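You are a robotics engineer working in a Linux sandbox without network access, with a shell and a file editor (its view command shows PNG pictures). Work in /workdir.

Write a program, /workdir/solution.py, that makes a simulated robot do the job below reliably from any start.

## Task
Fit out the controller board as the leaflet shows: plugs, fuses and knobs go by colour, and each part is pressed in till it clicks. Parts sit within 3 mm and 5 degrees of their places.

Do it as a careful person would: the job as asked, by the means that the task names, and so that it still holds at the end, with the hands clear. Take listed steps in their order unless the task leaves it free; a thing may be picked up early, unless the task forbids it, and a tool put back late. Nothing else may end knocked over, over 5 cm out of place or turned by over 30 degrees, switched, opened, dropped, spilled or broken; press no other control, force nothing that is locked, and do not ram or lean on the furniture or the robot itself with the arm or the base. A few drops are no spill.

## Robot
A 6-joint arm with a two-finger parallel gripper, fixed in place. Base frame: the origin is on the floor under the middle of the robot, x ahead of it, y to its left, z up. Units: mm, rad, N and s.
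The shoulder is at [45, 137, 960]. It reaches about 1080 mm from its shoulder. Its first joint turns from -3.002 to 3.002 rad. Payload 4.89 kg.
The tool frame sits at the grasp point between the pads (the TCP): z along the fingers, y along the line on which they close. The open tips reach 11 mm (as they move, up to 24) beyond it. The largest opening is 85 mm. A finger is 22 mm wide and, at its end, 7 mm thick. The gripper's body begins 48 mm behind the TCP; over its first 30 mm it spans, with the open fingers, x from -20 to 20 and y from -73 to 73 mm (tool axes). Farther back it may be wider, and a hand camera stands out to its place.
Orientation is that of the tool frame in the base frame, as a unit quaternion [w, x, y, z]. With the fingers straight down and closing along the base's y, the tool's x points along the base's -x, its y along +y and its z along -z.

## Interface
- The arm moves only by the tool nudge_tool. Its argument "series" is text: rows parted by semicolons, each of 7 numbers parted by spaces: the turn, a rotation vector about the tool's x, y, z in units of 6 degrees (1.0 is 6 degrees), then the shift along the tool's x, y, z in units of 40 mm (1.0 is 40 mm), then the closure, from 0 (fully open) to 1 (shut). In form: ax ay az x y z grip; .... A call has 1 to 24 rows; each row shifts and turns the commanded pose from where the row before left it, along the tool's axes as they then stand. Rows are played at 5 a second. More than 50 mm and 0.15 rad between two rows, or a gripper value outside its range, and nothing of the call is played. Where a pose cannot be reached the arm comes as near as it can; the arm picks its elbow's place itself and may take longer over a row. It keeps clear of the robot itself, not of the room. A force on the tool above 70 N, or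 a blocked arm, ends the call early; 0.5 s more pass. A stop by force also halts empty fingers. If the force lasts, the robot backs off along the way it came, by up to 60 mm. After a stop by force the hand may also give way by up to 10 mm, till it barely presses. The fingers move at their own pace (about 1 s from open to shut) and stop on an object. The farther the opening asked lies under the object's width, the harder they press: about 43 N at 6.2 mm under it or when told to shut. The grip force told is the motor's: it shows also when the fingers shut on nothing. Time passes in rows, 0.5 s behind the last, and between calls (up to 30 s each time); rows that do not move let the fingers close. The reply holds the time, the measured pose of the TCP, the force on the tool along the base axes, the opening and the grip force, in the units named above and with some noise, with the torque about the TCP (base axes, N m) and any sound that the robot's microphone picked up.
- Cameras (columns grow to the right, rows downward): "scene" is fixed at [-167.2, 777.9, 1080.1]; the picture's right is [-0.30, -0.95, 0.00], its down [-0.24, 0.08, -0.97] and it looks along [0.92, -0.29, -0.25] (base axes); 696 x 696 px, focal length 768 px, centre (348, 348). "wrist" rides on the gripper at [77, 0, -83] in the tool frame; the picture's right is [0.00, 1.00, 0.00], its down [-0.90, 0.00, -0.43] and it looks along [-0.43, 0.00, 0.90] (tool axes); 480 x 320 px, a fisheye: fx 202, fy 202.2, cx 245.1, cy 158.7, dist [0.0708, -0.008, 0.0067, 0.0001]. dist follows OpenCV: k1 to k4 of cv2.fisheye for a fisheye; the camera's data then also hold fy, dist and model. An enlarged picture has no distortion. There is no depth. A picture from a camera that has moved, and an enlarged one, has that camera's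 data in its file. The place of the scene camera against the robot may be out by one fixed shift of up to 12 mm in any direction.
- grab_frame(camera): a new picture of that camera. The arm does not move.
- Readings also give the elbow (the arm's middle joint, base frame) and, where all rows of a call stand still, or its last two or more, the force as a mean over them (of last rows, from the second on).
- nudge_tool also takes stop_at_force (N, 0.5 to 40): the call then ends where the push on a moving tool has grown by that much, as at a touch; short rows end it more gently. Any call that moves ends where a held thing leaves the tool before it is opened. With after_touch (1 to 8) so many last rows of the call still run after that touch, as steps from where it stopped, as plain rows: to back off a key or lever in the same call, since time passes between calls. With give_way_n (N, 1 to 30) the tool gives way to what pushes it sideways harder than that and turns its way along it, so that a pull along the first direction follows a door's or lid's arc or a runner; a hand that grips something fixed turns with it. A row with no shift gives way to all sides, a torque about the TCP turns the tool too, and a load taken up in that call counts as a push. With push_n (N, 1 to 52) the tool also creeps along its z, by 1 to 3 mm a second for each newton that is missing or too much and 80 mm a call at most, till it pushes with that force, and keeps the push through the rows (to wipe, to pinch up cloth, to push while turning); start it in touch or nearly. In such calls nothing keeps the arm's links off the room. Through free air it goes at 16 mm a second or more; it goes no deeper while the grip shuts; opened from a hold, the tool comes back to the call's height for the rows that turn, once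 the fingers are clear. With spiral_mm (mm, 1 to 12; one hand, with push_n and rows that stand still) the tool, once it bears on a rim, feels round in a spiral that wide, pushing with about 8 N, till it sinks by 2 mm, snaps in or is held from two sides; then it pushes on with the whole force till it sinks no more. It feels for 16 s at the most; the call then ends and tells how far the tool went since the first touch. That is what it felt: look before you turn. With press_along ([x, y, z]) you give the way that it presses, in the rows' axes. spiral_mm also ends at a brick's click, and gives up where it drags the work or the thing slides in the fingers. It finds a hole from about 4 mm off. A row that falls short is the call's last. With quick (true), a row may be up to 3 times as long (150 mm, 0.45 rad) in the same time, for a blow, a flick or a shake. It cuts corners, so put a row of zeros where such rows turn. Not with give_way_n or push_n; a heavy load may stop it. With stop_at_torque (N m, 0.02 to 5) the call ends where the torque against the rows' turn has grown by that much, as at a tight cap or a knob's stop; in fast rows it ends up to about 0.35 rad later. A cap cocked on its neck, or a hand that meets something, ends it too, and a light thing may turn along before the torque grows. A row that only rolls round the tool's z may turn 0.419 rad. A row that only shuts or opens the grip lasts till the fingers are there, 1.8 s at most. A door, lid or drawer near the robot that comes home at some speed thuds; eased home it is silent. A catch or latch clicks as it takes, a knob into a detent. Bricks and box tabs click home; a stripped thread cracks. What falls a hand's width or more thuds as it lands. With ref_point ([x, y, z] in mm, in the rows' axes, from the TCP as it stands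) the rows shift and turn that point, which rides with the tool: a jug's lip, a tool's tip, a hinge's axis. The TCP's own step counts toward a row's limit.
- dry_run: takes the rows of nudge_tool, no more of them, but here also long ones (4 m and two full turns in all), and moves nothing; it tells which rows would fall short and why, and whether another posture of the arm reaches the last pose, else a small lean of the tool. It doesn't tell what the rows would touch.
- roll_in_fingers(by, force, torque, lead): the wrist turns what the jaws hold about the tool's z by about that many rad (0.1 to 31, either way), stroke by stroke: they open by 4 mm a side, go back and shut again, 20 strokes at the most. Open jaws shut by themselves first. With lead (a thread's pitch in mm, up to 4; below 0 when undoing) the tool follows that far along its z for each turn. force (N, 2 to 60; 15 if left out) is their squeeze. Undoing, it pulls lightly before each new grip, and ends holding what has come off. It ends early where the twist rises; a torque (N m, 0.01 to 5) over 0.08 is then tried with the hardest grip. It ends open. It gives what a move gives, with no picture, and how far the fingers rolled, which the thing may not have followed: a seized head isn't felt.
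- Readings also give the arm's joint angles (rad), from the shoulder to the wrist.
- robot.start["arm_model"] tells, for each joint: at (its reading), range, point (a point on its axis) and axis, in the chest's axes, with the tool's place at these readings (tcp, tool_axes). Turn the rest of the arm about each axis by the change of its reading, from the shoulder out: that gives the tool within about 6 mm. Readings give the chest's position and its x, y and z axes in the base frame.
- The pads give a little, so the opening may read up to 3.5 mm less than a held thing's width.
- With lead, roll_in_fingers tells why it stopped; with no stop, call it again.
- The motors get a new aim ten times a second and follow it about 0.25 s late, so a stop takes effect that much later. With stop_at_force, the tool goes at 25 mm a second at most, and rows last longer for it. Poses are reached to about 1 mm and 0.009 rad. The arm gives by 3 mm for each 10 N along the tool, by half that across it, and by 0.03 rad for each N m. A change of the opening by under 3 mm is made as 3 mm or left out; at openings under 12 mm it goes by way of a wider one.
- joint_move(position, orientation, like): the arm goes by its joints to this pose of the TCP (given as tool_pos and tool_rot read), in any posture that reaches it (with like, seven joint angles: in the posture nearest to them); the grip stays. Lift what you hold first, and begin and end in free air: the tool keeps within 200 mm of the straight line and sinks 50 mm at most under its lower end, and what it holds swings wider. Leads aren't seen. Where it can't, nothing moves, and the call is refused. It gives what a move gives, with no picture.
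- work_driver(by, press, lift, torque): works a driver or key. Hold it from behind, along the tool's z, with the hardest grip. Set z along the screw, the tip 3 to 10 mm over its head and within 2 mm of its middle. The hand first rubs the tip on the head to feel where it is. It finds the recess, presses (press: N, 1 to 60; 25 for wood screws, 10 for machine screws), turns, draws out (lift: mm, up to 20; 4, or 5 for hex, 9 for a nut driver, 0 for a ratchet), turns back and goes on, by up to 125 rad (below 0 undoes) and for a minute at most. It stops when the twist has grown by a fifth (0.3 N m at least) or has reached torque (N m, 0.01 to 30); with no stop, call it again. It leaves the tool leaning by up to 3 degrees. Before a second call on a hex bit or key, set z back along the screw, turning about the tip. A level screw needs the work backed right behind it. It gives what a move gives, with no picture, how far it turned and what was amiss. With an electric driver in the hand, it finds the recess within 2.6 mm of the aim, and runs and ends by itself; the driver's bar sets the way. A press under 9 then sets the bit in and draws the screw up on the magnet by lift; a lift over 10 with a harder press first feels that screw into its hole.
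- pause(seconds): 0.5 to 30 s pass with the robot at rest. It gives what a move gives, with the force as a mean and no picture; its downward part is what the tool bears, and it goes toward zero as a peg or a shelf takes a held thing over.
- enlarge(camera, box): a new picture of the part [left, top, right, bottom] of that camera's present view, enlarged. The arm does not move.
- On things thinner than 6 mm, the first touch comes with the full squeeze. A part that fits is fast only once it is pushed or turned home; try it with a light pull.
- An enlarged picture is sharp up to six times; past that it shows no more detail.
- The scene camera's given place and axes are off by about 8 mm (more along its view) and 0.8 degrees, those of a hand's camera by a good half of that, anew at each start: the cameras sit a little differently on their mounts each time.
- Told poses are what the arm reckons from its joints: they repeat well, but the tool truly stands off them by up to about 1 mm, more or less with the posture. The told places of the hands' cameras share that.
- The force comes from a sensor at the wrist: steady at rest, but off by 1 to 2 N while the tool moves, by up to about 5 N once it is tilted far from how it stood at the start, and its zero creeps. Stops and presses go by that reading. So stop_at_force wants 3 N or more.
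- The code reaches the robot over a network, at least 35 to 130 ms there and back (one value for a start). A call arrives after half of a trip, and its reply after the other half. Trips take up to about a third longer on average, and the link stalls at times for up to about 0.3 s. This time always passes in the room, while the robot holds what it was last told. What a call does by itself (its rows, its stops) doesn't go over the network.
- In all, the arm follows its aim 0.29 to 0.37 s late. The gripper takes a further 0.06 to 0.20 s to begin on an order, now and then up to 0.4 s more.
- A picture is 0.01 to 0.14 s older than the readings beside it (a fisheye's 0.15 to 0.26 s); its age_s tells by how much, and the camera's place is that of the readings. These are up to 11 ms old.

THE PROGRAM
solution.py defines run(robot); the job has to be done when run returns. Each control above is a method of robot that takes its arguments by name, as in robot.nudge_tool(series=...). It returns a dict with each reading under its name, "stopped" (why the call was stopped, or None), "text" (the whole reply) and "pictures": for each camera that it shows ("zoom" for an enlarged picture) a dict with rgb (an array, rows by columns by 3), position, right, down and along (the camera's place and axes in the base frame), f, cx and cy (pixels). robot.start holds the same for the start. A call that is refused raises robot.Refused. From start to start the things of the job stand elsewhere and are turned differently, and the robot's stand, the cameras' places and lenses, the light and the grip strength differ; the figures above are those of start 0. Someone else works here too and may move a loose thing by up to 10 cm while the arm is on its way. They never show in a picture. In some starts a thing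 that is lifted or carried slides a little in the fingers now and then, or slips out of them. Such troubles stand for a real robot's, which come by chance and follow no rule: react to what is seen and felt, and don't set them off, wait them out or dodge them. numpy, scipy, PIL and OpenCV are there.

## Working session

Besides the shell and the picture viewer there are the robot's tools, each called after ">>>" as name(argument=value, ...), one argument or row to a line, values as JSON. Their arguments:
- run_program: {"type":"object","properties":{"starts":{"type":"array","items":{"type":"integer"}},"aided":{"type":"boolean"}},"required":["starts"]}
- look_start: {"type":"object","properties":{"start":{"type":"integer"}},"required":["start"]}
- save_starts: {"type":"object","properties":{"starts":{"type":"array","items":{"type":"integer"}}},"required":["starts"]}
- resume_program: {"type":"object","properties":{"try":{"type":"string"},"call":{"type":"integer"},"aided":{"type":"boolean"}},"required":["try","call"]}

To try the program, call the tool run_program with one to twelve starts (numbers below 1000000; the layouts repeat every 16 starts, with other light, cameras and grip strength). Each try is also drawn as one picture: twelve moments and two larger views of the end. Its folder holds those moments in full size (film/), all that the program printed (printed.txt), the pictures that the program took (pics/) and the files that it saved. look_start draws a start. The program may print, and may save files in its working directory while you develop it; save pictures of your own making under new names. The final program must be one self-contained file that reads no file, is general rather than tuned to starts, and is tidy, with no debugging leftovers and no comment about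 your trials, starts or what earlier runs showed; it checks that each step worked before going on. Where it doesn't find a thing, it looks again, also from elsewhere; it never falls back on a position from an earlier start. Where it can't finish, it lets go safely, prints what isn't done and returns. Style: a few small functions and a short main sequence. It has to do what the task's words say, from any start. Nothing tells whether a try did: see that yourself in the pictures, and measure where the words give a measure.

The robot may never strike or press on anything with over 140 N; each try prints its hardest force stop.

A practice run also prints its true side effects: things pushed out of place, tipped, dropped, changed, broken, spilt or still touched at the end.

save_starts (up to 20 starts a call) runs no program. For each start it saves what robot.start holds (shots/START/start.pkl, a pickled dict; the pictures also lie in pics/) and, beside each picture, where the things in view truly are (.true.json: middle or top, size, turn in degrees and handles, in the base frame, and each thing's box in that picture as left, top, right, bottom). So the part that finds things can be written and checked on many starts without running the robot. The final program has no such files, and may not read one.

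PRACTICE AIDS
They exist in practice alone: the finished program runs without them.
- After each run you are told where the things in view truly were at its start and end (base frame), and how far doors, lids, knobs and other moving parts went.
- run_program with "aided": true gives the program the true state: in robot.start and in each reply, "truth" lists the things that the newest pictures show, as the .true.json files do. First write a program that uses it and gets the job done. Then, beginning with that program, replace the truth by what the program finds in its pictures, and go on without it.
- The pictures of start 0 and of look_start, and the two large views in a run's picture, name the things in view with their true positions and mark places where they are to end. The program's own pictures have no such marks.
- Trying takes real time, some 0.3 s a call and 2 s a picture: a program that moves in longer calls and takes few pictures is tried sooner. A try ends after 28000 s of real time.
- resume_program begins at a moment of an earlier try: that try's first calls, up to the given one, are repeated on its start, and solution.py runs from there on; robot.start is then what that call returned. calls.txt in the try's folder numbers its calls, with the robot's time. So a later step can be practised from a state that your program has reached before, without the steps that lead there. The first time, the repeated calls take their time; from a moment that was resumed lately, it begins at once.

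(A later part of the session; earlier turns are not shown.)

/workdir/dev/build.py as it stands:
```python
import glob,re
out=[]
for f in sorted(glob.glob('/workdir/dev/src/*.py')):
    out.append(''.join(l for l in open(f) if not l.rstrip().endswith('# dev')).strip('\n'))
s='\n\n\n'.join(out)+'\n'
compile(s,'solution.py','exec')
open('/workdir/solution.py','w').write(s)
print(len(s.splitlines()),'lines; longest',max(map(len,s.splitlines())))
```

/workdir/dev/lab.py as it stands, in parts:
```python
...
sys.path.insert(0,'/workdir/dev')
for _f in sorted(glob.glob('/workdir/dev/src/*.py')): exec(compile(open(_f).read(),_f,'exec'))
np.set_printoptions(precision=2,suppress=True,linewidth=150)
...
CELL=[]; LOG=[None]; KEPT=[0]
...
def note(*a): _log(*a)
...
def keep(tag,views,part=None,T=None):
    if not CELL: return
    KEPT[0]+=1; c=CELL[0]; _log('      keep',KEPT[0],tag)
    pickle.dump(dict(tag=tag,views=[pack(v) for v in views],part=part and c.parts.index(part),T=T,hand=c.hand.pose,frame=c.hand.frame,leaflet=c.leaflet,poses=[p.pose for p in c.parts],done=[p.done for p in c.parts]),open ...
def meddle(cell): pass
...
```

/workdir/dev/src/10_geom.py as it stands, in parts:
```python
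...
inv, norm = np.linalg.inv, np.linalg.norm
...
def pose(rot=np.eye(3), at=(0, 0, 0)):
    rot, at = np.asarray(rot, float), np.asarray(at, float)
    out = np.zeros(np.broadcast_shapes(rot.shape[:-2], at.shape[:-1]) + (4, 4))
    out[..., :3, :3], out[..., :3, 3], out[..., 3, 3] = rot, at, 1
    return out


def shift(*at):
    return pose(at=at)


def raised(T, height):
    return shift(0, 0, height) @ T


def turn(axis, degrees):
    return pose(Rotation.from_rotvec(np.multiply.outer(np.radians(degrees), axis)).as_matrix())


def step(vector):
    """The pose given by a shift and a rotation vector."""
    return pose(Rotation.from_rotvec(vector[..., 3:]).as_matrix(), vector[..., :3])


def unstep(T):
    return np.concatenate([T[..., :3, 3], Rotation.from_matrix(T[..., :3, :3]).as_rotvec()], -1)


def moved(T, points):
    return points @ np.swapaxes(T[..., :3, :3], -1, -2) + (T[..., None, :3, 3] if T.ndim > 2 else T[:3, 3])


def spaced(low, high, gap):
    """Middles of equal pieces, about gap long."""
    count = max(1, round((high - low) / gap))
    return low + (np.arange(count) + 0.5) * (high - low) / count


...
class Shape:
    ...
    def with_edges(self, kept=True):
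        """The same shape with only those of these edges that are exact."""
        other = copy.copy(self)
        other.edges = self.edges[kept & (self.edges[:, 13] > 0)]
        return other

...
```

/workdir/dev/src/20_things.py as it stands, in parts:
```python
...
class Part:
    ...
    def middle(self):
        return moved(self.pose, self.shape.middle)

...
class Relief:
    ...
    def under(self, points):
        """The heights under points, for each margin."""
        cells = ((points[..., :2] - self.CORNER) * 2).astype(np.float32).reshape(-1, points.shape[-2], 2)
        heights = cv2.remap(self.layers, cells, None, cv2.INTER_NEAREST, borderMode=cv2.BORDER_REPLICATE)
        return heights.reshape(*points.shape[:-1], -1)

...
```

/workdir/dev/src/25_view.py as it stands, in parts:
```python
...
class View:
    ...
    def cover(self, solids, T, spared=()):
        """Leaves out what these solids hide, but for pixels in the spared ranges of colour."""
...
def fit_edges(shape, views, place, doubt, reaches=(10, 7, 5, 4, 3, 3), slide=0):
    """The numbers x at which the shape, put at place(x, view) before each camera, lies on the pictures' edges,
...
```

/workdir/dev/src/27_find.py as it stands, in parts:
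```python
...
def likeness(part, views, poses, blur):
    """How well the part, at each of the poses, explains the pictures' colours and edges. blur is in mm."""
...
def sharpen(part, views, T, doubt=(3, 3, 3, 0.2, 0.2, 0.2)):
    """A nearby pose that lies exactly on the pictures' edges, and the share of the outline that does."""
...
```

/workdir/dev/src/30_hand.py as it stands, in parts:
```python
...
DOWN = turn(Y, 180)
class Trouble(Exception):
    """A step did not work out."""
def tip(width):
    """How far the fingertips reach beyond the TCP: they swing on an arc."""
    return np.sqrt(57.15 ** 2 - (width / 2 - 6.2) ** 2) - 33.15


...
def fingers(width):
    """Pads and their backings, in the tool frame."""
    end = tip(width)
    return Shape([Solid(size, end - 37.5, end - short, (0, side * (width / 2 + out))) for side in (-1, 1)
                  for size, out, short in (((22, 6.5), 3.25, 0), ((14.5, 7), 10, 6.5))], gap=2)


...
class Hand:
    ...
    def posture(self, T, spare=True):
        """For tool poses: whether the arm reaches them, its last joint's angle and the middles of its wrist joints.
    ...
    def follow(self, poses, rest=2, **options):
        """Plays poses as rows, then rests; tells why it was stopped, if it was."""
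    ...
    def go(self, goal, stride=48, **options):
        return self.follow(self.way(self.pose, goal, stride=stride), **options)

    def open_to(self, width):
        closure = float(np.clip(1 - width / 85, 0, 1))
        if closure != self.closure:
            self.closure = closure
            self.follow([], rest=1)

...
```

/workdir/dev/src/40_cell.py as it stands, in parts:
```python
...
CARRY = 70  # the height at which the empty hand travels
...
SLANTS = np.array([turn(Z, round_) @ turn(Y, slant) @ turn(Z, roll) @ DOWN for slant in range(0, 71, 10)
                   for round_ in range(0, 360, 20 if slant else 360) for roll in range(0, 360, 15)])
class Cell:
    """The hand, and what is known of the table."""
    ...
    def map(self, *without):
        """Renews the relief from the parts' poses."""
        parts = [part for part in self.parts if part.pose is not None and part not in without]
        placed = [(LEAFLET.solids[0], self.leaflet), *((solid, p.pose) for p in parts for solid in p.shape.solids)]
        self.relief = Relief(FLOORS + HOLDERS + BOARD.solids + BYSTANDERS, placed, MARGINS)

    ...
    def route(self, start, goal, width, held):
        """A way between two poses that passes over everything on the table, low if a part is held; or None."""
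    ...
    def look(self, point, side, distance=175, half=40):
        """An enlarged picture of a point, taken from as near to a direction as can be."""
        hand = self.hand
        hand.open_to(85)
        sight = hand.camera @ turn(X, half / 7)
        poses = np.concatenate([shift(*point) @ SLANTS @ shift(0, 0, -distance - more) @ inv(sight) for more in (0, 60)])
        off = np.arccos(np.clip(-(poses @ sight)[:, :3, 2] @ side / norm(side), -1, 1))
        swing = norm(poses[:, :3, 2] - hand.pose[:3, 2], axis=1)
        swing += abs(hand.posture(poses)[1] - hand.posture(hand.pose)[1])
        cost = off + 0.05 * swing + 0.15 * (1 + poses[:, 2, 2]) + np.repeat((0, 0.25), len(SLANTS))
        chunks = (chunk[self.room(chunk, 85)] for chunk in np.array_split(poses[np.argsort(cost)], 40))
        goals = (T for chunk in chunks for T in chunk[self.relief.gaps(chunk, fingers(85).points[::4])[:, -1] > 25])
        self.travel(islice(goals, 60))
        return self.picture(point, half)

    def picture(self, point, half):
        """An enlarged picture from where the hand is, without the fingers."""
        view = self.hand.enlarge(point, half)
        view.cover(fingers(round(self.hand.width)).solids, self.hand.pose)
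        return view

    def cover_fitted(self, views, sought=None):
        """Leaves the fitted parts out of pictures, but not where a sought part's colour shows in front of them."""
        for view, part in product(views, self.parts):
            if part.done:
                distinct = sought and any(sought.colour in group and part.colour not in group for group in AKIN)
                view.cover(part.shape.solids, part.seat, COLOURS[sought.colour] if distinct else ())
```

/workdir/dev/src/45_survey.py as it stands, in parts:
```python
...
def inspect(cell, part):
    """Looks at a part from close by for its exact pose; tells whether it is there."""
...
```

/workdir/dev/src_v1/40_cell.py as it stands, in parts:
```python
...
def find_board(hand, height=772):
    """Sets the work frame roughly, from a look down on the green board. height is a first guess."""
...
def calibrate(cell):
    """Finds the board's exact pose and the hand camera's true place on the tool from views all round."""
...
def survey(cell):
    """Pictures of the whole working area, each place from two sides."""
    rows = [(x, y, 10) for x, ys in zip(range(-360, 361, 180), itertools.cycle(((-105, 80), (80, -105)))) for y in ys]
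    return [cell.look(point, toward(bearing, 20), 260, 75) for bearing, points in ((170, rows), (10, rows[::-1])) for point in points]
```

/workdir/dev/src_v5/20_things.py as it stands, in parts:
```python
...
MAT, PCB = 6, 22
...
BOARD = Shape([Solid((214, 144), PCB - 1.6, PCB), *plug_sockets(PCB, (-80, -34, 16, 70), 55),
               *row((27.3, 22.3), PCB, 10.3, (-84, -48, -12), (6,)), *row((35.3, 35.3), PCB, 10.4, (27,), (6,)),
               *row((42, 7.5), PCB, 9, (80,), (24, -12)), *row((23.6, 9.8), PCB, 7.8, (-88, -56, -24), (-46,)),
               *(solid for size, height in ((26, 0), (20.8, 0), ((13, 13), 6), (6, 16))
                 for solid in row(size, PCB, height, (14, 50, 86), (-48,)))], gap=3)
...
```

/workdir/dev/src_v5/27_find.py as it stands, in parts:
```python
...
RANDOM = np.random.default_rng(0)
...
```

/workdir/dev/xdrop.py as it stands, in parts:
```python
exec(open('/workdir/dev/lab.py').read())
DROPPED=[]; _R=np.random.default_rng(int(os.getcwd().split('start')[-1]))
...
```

```bash
cd /workdir/dev; cat > src/50_plan.py <<'E'
# ---------------------------------------------------------------- choosing a grip

WIDER, LOOSER = 7, 5  # how much more than its width the fingers open to take a part, and to leave it
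ACROSS, DEEP = np.arange(-24, 25), np.arange(-20, 20)  # the fingertips' places on a part's face


class Move:
    """A part taken with a grip (the tool's pose in its frame) at one pose and left at another."""

    def __init__(self, cost, part, width, grip, start, goal):
        self.cost, self.part, self.width, self.start, self.goal = cost, part, width, start, goal
        self.grip = self.planned = grip

    @property
    def held(self):
        """The part's points in the tool frame."""
        return moved(inv(self.grip), self.part.rough.points)

    @property
    def fits(self):
        """Whether it ends in the part's socket."""
        return norm(self.goal[:3, 3] - self.part.seat[:3, 3]) < 5


def face(shape, axis):
    """The width across an axis, and points on what the pads can meet there, with their weights."""
    lowest, rows = (shape.middles - shape.halves)[:, axis].min(), []
    for solid in shape.solids:
        if (solid.middle - solid.half)[axis] < lowest + 0.4:
            half = solid.half * (np.arange(3) != axis)
            if solid.round:
                half[:2] = np.minimum(half[:2], 2.5)
            points = solid.middle + list(product(*(spaced(-h, h, 1) for h in half)))
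            points[:, axis] = shape.middle[axis]
            rows.append(np.c_[points, np.full(len(points), max(1, 4 / max(1, round(2 * np.sort(half)[1]))))])
    return round(shape.size[axis]), np.concatenate(rows)[:, :3], np.concatenate(rows)[:, 3]


def pad_places(part, frame, width, points, weights):
    """Grips in a given orientation, and the cost of their holding little of the part."""
    across, _, deep = moved(inv(frame), points).T
    between = np.clip((11 - abs(across - ACROSS[:, None])) / 1.2, 0, 1)
    areas = weights * between @ np.clip((DEEP - deep[:, None]) / 1.2, 0, 1)
    across, deep = np.meshgrid(ACROSS, DEEP, indexing="ij")
    bite = cv2.distanceTransform((areas > 1).astype(np.uint8), cv2.DIST_L2, 5) + np.where(areas > 1, 0, -9)
    fine = (areas > 8) & (bite > 1.5) & (deep - moved(inv(frame), part.rough.points)[:, 2].min() < 36)
    fine &= (areas < 70) | ((across % 2 == 0) & (deep % 2 == 0))
    grips = frame @ pose(at=np.c_[across[fine], 0 * across[fine], deep[fine] - tip(width)])
    return grips, 2 * np.exp(-areas[fine] / 10) + 5 / areas[fine] + 10 * np.exp(-bite[fine])


def upward(T):
    """The steepest way up that runs along the pads."""
    up = Z - T[:3, 1] * T[2, 1]
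    return up / norm(up)


def finger_cost(relief, poses, widths, rises=(0,)):
    """The cost of the fingers coming near things at these poses, and on the way up from them."""
    up = upward(poses[0]) @ poses[0, :3, :3]
    points = np.concatenate([fingers(width).points + rise * up for width in widths for rise in rises])
    heights = points @ poses[0, 2, :3]
    gaps = relief.gaps(poses, points[heights < heights.min() + 32])
    return np.where(gaps[:, 0] > 0.4, np.exp(-gaps.clip(0) / 0.8) @ (0.8, 0.5, 0.15, 0.02), np.inf)


def finger_costs(cell, poses, costs, grips, widths, rises):
    """A table of costs, by the part's pose and by grip. Only the four cheapest poses are gone into."""
    table = np.full((len(poses), len(grips)), np.inf)
    for i in np.argsort(costs)[:4]:
        if np.isfinite(costs[i]) and len(grips):
            table[i] = costs[i] + finger_cost(cell.relief, poses[i] @ grips, widths, rises)
    return table


def posture_cost(cell, poses, width, spare=True):
    """The cost of leaning and rolling the tool; infinite where arm or hand have no room."""
    usable = (poses[..., 2, 2] < -0.35) & (abs(poses[..., 2, 1]) < 0.75)
    if usable.any():
        usable[usable] = cell.room(poses[usable], width + WIDER, spare)
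    lean, roll = np.arccos(-poses[..., 2, 2].clip(-1, 1)), cell.hand.posture(poses)[1]
    return np.where(usable, 0.1 * lean ** 2 + 0.01 * roll ** 2, np.inf)


def moves(cell, part, start, goals, stride, seated):
    """The best move for each orientation of the fingers on the part, from a pose to one of the goals."""
    starts = start[None]
    if part.kind is knob:
        starts = start @ turn(Z, np.degrees(np.arctan2(-start[2, 0], start[2, 1])) + np.arange(0, 360, 30))
    swings = (turn(Y, np.arange(-180, 180, stride))[:, None] @ turn(Z, (0, 180))).reshape(-1, 4, 4)
    for axis in (0, 2) if part.kind is knob else (0, 1, 2):
        width, points, weights = face(part.shape, axis)
        frames = shift(*points.mean(0)) @ (turn(Z, 90), np.eye(4), turn(X, 90))[axis] @ DOWN @ swings
        tools = frames[:, None] @ shift(0, 0, -tip(width) - 4)
        takes, leaves = (posture_cost(cell, poses @ tools, width) for poses in (starts, goals))
        eyes = goals @ frames[:, None] @ (0.6, 0, -0.8, 0)
        leaves += 1.5 * np.maximum(0, 0.6 - eyes[..., 2]) * seated  # the camera sees a socket best from above
        for frame, take, leave in compress(zip(frames, takes, leaves), np.isfinite(takes.min(1) + leaves.min(1))):
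            grips, costs = pad_places(part, frame, width, points, weights)
            take = finger_costs(cell, starts, take, grips, (width, width + WIDER), (0, 10))
            fine = np.isfinite(take.min(0))
            grips, costs, take = grips[fine], costs[fine], take[:, fine]
            leave = finger_costs(cell, goals, leave, grips, (width, width + LOOSER), (0,))
            costs = costs + take.min(0) + leave.min(0) + 0.3 * (axis == 2)
            if np.isfinite(costs).any():
                i = costs.argmin()
                yield Move(costs[i], part, width, grips[i], starts[take[:, i].argmin()], goals[leave[:, i].argmin()])


def plan(cell, part, start, goal, stride=5):
    """The best move of a part to a goal that the arm can make, or None. After mishaps, other moves get a chance."""
    options = moves(cell, part, start, raised(goal, 1) @ part.spins, stride, goal is part.seat)
    for move in sorted(options, key=lambda move: move.cost + RANDOM.uniform(0, 0.25 * part.mishaps))[:20]:
        ends = np.array([move.start, move.goal]) @ move.grip
        if cell.room(ends, move.width + WIDER).all() and cell.route(*ends, move.width, move.held) is not None:
            return move
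    return None


def free_spots(cell, near, radius):
    """Level places with room round them, rather away from the table's edge."""
    grid = np.stack(np.meshgrid(np.arange(-330, 301, 2.0), np.arange(-196, 91, 2.0), 0), -1)[:, :, 0]
    grid[..., 2] = cell.relief.under(grid)[..., 1]
    level = (cv2.morphologyEx(grid[..., 2], cv2.MORPH_GRADIENT, np.ones((3, 3))) < 0.5) & (grid[..., 2] < MAT + 1)
    room = 2 * cv2.distanceTransform(np.pad(level, 1).astype(np.uint8), cv2.DIST_L2, 3)[1:-1, 1:-1]
    grid, worth = grid.reshape(-1, 3), np.minimum(room, radius).ravel()
    worth -= (norm(grid - near, axis=1) + norm(grid - (0, -100, 0), axis=1)) / 60 + (-100 - grid[:, 1]).clip(0) / 6
    for _ in range(3):
        spot = grid[worth.argmax()]
        worth[norm(grid - spot, axis=1) < 100] = -np.inf
        yield spot


def rests(cell, part, near, *more):
    """Poses in which a part can be laid aside: the ways in which it lies firmly, and more."""
    upright, flat, edgewise = np.eye(4), turn(X, 90), turn(X, 90) @ turn(Z, 90)
    lies = {fuse: [flat], card: [flat], knob: [upright, flat], transformer: [upright, flat]}
    lies = [*lies.get(part.kind, [flat, upright, edgewise]), *more]
    places = free_spots(cell, near, norm(part.shape.size) / 2 + 10)
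    for spot, lie, yaw in product(places, lies, (0, -60, 60, -120, 120, 180)):
        T = turn(Z, yaw) @ lie @ shift(*-part.shape.middle)
        yield shift(*spot - moved(T, part.rough.points)[:, 2].min() * Z) @ T


def next_move(cell, part):
    """The move to a part's seat; or, where that is awkward, to a place from which it is easier; or None."""
    fair = (1.9 if part.kind is fuse else 1.0) + 0.3 * part.shifts
    cell.map(part)
    best = plan(cell, part, part.pose, part.seat)
    cost = best.cost if best else 20
    for rest in takewhile(lambda _: cost > fair, rests(cell, part, part.middle)):
        first = plan(cell, part, part.pose, rest, 15)
        if first and first.cost < cost:
            second = plan(cell, part, rest, part.seat)
            both = max(first.cost, second.cost if second else 10) + 0.2
            if both < cost:
                best, cost = first, both
    return best


def open_goals(cell, move, goals):
    """Those of the goals at which a held part can be left, the easiest first."""
    poses = goals @ move.grip
    costs = posture_cost(cell, poses, move.width, False)
    for i in np.flatnonzero(np.isfinite(costs)):
        costs[i] += finger_cost(cell.relief, raised(poses[i], 2)[None], (move.width, move.width + LOOSER))[0]
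    return goals[np.argsort(costs)[:np.isfinite(costs).sum()]]


def pushers(cell, points, heading, way):
    """Poses of the shut fingers from which they can push a part's points along a way, with their cost."""
    tips = fingers(0).points
    for roll, aside in product((0, 90, 180, 270), (-10, -5, 0, 5, 10)):
        T = heading @ shift(0, aside, 0) @ turn(Z, roll) @ DOWN
        back, front = moved(inv(heading), points), moved(inv(heading) @ T, tips[tips[:, 2] > tip(0) - 15])
        back = back[abs(back[:, 1] - aside) < np.ptp(front[:, 1]) / 2]
        if len(back):
            T = shift(*heading[:3, 0] * (back[:, 0].min() - front[:, 0].max() - 2)) @ T
            T = raised(T, 0.7 - cell.relief.gaps(way @ T, tips)[:, 1].min())
            bite = heading[2, 3] + back[:, 2].max() - T[2, 3] + tip(0)
            if bite > 1.5 and cell.room(way[[0, -1]] @ T, 0).all():
                yield 2 / bite + 0.02 * abs(aside), T


def shoves(cell, part):
    """Ways to push a part into more room, the best first: the tool's first pose and its travel."""
    points, found = moved(part.pose, part.rough.points), []
    ring = part.middle + np.concatenate([turn(Z, np.arange(0, 360, 10))[:, :3, 0] * r for r in (12, 18, 24, 30)])
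    for angle, length in product(range(0, 360, 15), (12, 24, 36, 60)):
        heading = shift(*part.middle) @ turn(Z, angle)
        way = pose(at=np.outer(np.arange(0, length + 1, 2), heading[:3, 0]))
        gaps, (x, y, _) = cell.relief.gaps(way, points)[:, 0], part.middle + way[-1, :3, 3]
        if gaps.min() >= min(gaps[0], 0) - 1.5 and x < 350 and y > -175:
            crowding = (cell.relief.under(moved(way[-1], ring))[:, 0] - points[:, 2].min() - 1).clip(0, 3).mean()
            crowding += (y > 60) * ((y - 60) / 60 + max(x + 130, 0) / 100)  # the leaflet cramps the hand
            found += [(crowding + cost + RANDOM.uniform(0, 0.1 * part.mishaps), T, way[-1])
                      for cost, T in pushers(cell, points, heading, way)]
    return [entry[1:] for entry in sorted(found, key=lambda entry: entry[0])]
E
cat > src/60_act.py <<'E'
# ---------------------------------------------------------------- taking, fitting and leaving

HOVER = 21  # the height over its seat at which a part is looked at
SLIDES = pose(at=[(x, 0, z) for x in np.arange(-10, 11, 2.5) for z in np.arange(-7.5, 13, 2.5)])  # along the pads


def holds(hand, move):
    """Whether the opening is that of the part."""
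    return -3.5 < hand.width - move.width < 1.5


def feel(hand, near, goal, stride, force):
    """Goes to a pose by way of one near it, slowly, and stops at a touch."""
    if not hand.go(near, stride=2 * stride, stop_at_force=force + 1):
        hand.go(goal, stride=stride, stop_at_force=force)


def take(cell, move):
    """Grips a part, after a last look to see that it is still there."""
    hand, part = cell.hand, move.part
    hand.open_to(move.width + WIDER)
    up = upward(move.start @ move.grip)
    cell.travel([shift(*28 * up) @ move.start @ move.grip])
    view = cell.picture(part.middle, 45)
    seen, share = sharpen(part, [view], move.start, (0.7, 0.7, 0.7, 0.02, 0.02, 0.02))
    note("before", round(share, 2), moved(seen, part.shape.middle) - part.middle)  # dev
    keep("before", [view], part, seen)  # dev
    if share < 0.3:
        raise Trouble("the part has moved")
    goal = seen @ move.grip
    feel(hand, shift(*12 * up) @ goal, raised(goal, -0.5), 2.5, 5)
    if norm(hand.pose[:3, 3] - goal[:3, 3]) > 2.5:
        part.lost = part.middle
        raise Trouble("something is in the fingers' way")
    hand.open_to(0)
    note("gripped", hand.width, unstep(inv(goal) @ hand.pose))  # dev
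    if not holds(hand, move):
        raise Trouble("the grip missed")
    move.grip = move.grip @ step(unstep(inv(goal) @ hand.pose) * (1, 0, 1, 0, 1, 0))
    cell.move, part.pose = move, None


def lift(hand):
    stopped = hand.go(shift(*16 * upward(hand.pose)) @ hand.pose, stride=6, rest=0)
    if stopped:
        raise Trouble(stopped)


def see_grip(cell, wary):
    """Corrects the grip by a picture of the held part. Gives the picture, and how far the part has slid."""
    hand, move = cell.hand, cell.move
    part, expected = move.part, hand.pose @ inv(move.grip)
    view = cell.picture(moved(expected, part.shape.middle) - 8 * Z, 55)
    seen, share = sharpen(part, [view], expected, (1, 1, 1, 0.008, 0.008, 0.008))
    shares = [share]  # dev
    if wary or share < 0.5:
        fits = [sharpen(part, [view], T, (1, 1, 1, 0.025, 0.025, 0.025)) for T in hand.pose @ SLIDES @ inv(move.grip)]
        scores = likeness(part, [view], np.array([seen, *(T for T, _ in fits)]), 0.3)
        fits = [(seen, share), *compress(fits, scores[1:] >= scores[0])]
        best = max(fits, key=lambda fit: fit[1] - 0.015 * norm((fit[0] - expected)[:, 3]))
        shares.append(best[1])  # dev
        if best[1] > max(share + 0.1, 0.65):
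            seen, share = best
    note("in hand", [round(float(s), 2) for s in shares], unstep(inv(expected) @ seen) * (1, 1, 1, 57, 57, 57))  # dev
    keep("hand", [view], part, seen)  # dev
    if share < 0.35 or not holds(hand, move):
        raise Trouble("the part does not sit in the fingers as it should")
    move.grip = inv(seen) @ hand.pose
    view.cover(part.shape.solids, seen)
    return view, norm((seen - expected)[:, 3])


def see_seat(cell, view):
    """Finds how far off the board shows round the held part's seat. Moves the work frame half way; gives the rest."""
    cell.cover_fitted([view])
    near = BOARD.with_edges(norm(BOARD.points - cell.move.part.seat[:3, 3], axis=1) < 48)
    x, share = fit_edges(near, [view], lambda x, view: inv(view.pose) @ shift(*x), (1, 1, 0.4))
    note("board", round(share, 2), x)  # dev
    keep("board", [view], None, shift(*x))  # dev
    if share < 0.3:
        cell.astray = True
        raise Trouble("the board is not where it was")
    cell.hand.frame = cell.hand.frame @ shift(*x[:2] / 2, 0)
    return shift(*x[:2] / 2, x[2])


def hover(cell, goals, height=HOVER):
    """Brings the held part over the first of the goals that the arm can get to."""
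    move = cell.move
    move.goal = goals[cell.travel(raised(goal, height) @ move.grip for goal in goals)]


def push(hand, depth, force):
    """Presses straight down, far enough to make up for the arm's give."""
    hand.go(raised(hand.pose, -depth - 0.55 * force), stride=1.6, stop_at_force=force)


def press_in(cell, seat, force):
    """Lowers the held part till it bears, and presses it if it has found its way in. Tells whether it clicked."""
    hand, entry = cell.hand, cell.move.part.entry
    goal, clicks = seat @ cell.move.grip, hand.clicks
    above, below = raised(goal, 13), raised(goal, -3)

    def height():
        return hand.pose[2, 3] - goal[2, 3]

    hand.follow([*hand.way(hand.pose, above, stride=2), *hand.way(above, below, stride=1.2)], stop_at_force=4)
    note("touch", hand.pose[:3, 3] - goal[:3, 3])  # dev
    if entry < height() < entry + 4 and hand.width > 3:  # feel round for the way in, bearing lightly
        low = raised(goal, height() - 2.5)
        hand.follow([*(shift(*turn(Z, 45 * i)[:3, 0] * (0.8 + 0.04 * i)) @ low for i in range(17)), low])
        hand.go(below, stride=1.2, stop_at_force=4)
        note("felt", hand.pose[:3, 3] - goal[:3, 3])  # dev
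    if height() < entry and hand.width > 3:
        push(hand, height(), force)
        note("pressed", hand.pose[:3, 3] - goal[:3, 3], hand.clicks - clicks)  # dev
    return hand.clicks > clicks


def insert(cell):
    """Fits the held part into its socket, looking and trying again where it does not go in."""
    hand, move = cell.hand, cell.move
    part, seats = move.part, raised(move.part.seat, 1) @ move.part.spins
    hover(cell, [move.goal])
    for attempt, aside in enumerate((0, 0, 1.5, -1.5)):
        view, slid = see_grip(cell, attempt > (part.kind is transformer))
        if slid > 3:
            hover(cell, open_goals(cell, move, seats))
            view, slid = see_grip(cell, False)
        seat = see_seat(cell, view) @ raised(move.goal, -1)
        sight = (view.pose - seat)[:2, 3]  # one picture tells least along its line of sight
        if press_in(cell, shift(*aside * sight / norm(sight), 0) @ seat, min(part.force + 3 * attempt, 40)):
            return
        if hand.go(raised(seat, HOVER + 1) @ move.grip, stride=5) or hand.width < 3:
            raise Trouble("the part was lost over its socket")
        if part.kind is transformer:  # its pins cannot be seen from above, and fit only one way round
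            move.grip = turn(Z, 90) @ move.grip
            hover(cell, open_goals(cell, move, seats))
    raise Trouble("the part does not go in")


def set_down(cell, goals):
    """Lowers the held part onto the table."""
    hand, move = cell.hand, cell.move
    hover(cell, goals, 26)
    feel(hand, raised(move.goal, 5) @ move.grip, raised(move.goal, -4) @ move.grip, 1.5, 3)
    move.part.pose = hand.pose @ inv(move.grip)
    move.part.shifts += 1


def shove(cell, part):
    """Pushes a part to where the fingers have more room round it."""
    hand, options = cell.hand, shoves(cell, part)[:20]
    hand.open_to(0)
    start, travel = options[cell.travel(raised(T, 35) for T, _ in options)]
    note("shove", start[:3, 3], travel[:3, 3])  # dev
    if not hand.go(start, stride=2.5, stop_at_force=4):
        hand.go(travel @ start, stride=2.5, stop_at_force=5)
        part.pose = shift(*(hand.pose - start)[:2, 3], 0) @ part.pose
    let_go(cell)


def let_go(cell):
    """Opens the fingers a little and draws them out upward."""
    hand = cell.hand
    if cell.move or (hand.closure == 1 and hand.width > 1):
        hand.open_to(max(hand.width, cell.move.width if cell.move else 0) + LOOSER)
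    cell.move = None
    lowest = moved(hand.pose, fingers(round(hand.width)).points)[:, 2].min()
    if lowest < CARRY:
        hand.go(shift(*min(CARRY - lowest, 30) * upward(hand.pose)) @ hand.pose, stride=8, rest=0)
    cell.map()


def recover(cell):
    """Frees the hand after trouble: a part that it still holds is laid aside."""
    hand, move = cell.hand, cell.move
    if move and hand.width > 3:
        move.grip = move.planned
        places = rests(cell, move.part, hand.pose[:3, 3], pose(move.start[:3, :3]))
        goals = np.array([raised(place, 1) @ look for place in places for look in move.part.looks])
        try:
            set_down(cell, [*open_goals(cell, move, goals)[:12], move.start])
        except Trouble:
            note("TROUBLE aside")  # dev
            if hand.width > 3:
                hand.go(raised(hand.pose, -100), stride=4, stop_at_force=4)
    if move and move.part.pose is None:
        move.part.lost = hand.pose[:3, 3]
    let_go(cell)
E
cat > src/90_run.py <<'E'
# ---------------------------------------------------------------- the job

def orient(cell):
    """Finds the board, or finds it again."""
    old = cell.hand.frame
    if not (cell.surveys and calibrate(cell)):
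        find_board(cell.hand)
        if not (calibrate(cell) or calibrate(cell)):
            raise Trouble("the board does not look as it should")
    if cell.surveys:
        cell.leaflet = inv(cell.hand.frame) @ old @ cell.leaflet
    cell.astray = False
    cell.map()


def advance(cell, part):
    """Takes the next step with a part: finds it, fits it, or makes that easier."""
    upset(cell, part)  # dev
    if cell.astray:
        orient(cell)
    if part.pose is None or part.lost is not None or not inspect(cell, part):
        survey(cell, part)
        return
    move, sunk = next_move(cell, part), part.sunk
    note("move", part.name, move and (round(float(move.cost), 2), bool(move.fits), move.width, move.goal[:3, 3].round(), [round(np.degrees(np.arccos(-(T @ move.grip)[2, 2]))) for T in (move.start, move.goal)], round(float((move.goal @ move.grip)[2, 0]), 1)))  # dev
    if move is None or (move.cost > 2.3 and part.mishaps % 2):  # no grip, or a poor one that has just failed
        part.mishaps += 1
        shove(cell, part)
        return
    take(cell, move)
    if sunk:
        push(cell.hand, 2, part.force)
    else:
        lift(cell.hand)
        meddle(cell)  # dev
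        if move.fits:
            insert(cell)
        else:
            set_down(cell, [move.goal])
    if sunk or move.fits:
        part.pose, part.done = part.seat, True
    let_go(cell)


def fit(cell, part):
    """Goes on with a part until it is in, or cannot be found, or will not go."""
    unseen = 0
    for _ in range(24):
        if part.done or unseen > 4:
            return
        try:
            advance(cell, part)
        except (Trouble, cell.hand.robot.Refused) as trouble:
            print(f"{part.name}: {trouble}")
            note("TROUBLE", part.name, trouble)  # dev
            part.mishaps += 1
            recover(cell)
        unseen = unseen + 1 if part.pose is None else 0


def run(robot):
    cell = Cell(robot)
    CELL.append(cell)  # dev
    for part in 2 * cell.parts:  # a part that would not go gets a second turn at the end
        fit(cell, part)
        if cell.astray:
            break
    cell.hand.go(raised(cell.hand.pose, 100))
    left = [part.name for part in cell.parts if not part.done]
    print("Not fitted: " + ", ".join(left) if left else "All parts are fitted.")
    print(cell.hand.reading["time_s"], time.process_time(), [part.mishaps for part in cell.parts], cell.surveys)  # dev
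E
python3 - <<'E'
def sub(f,a,b):
    s=open('/workdir/dev/src/'+f).read(); assert s.count(a)==1,(f,a,s.count(a)); open('/workdir/dev/src/'+f,'w').write(s.replace(a,b))
sub('40_cell.py',"""        poses = np.concatenate([shift(*point) @ SLANTS @ shift(0, 0, -distance - more) @ inv(sight) for more in (0, 60)])
""","""        backs = [shift(0, 0, -far) @ inv(sight) for far in (distance, distance + 60)]
        poses = np.concatenate([shift(*point) @ SLANTS @ back for back in backs])
""")
E
echo "def upset(cell, part): pass" >> lab.py
awk 'length>120 && !/# dev$/ {print FILENAME": "FNR": "length}' src/*.py
export OMP_NUM_THREADS=1 OPENBLAS_NUM_THREADS=1; timeout 300 python3 t_cross.py 3 9
```

```text
3 3 [651. 410.] 4 26s yefu 2.77 w19 2/0 e36xb0 -> yefu 2.20 w19 45/45 e81xb2 [-279.  -30.    9.]
4 4 [686. 445.] 5 27s 
5 5 [651. 481.] 7 39s blfu 3.14 w19 30/30 e66xb0 -> blfu 1.60 w19 45/45 e8xb2 [-193.  -74.    9.]
6 6 [721. 411.] 8 30s yefu 3.39 w19 15/15 e21zb0 -> yefu 1.62 w19 45/45 e8xb2 [-338.  -59.    2.]
7 23 [651. 481.] 4 23s 
8 8 [686. 445.] 4 25s blue fuse NONE at [-203. -112.    5.] up [-0.    0.98 -0.19] [-203. -112.    5.]
```

```bash
cd /workdir/dev; cat > xupset.py <<'E'
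exec(open('/workdir/dev/lab.py').read())
_START=int(os.getcwd().split('start')[-1]); _DID=set()
def upset(cell, part):
    i=cell.parts.index(part)
    P={4:shift(4,-3,0)@turn(Z,1),10:shift(-35,20,0)@turn(Z,6),15:shift(30,-25,0)@turn(Z,-5)}.get(i)
    if _START>=900 and P is not None and i not in _DID:
        _DID.add(i); note('UPSET',i,cell.hand.frame[:3,3])
        cell.hand.frame=cell.hand.frame@P; cell.leaflet=inv(P)@cell.leaflet; cell.astray=True
E
python3 build.py; cp /workdir/solution.py solution_v6.py; echo "exec(open('/workdir/dev/xupset.py').read())" > /workdir/solution.py
```

```text
1347 lines; longest 120
```

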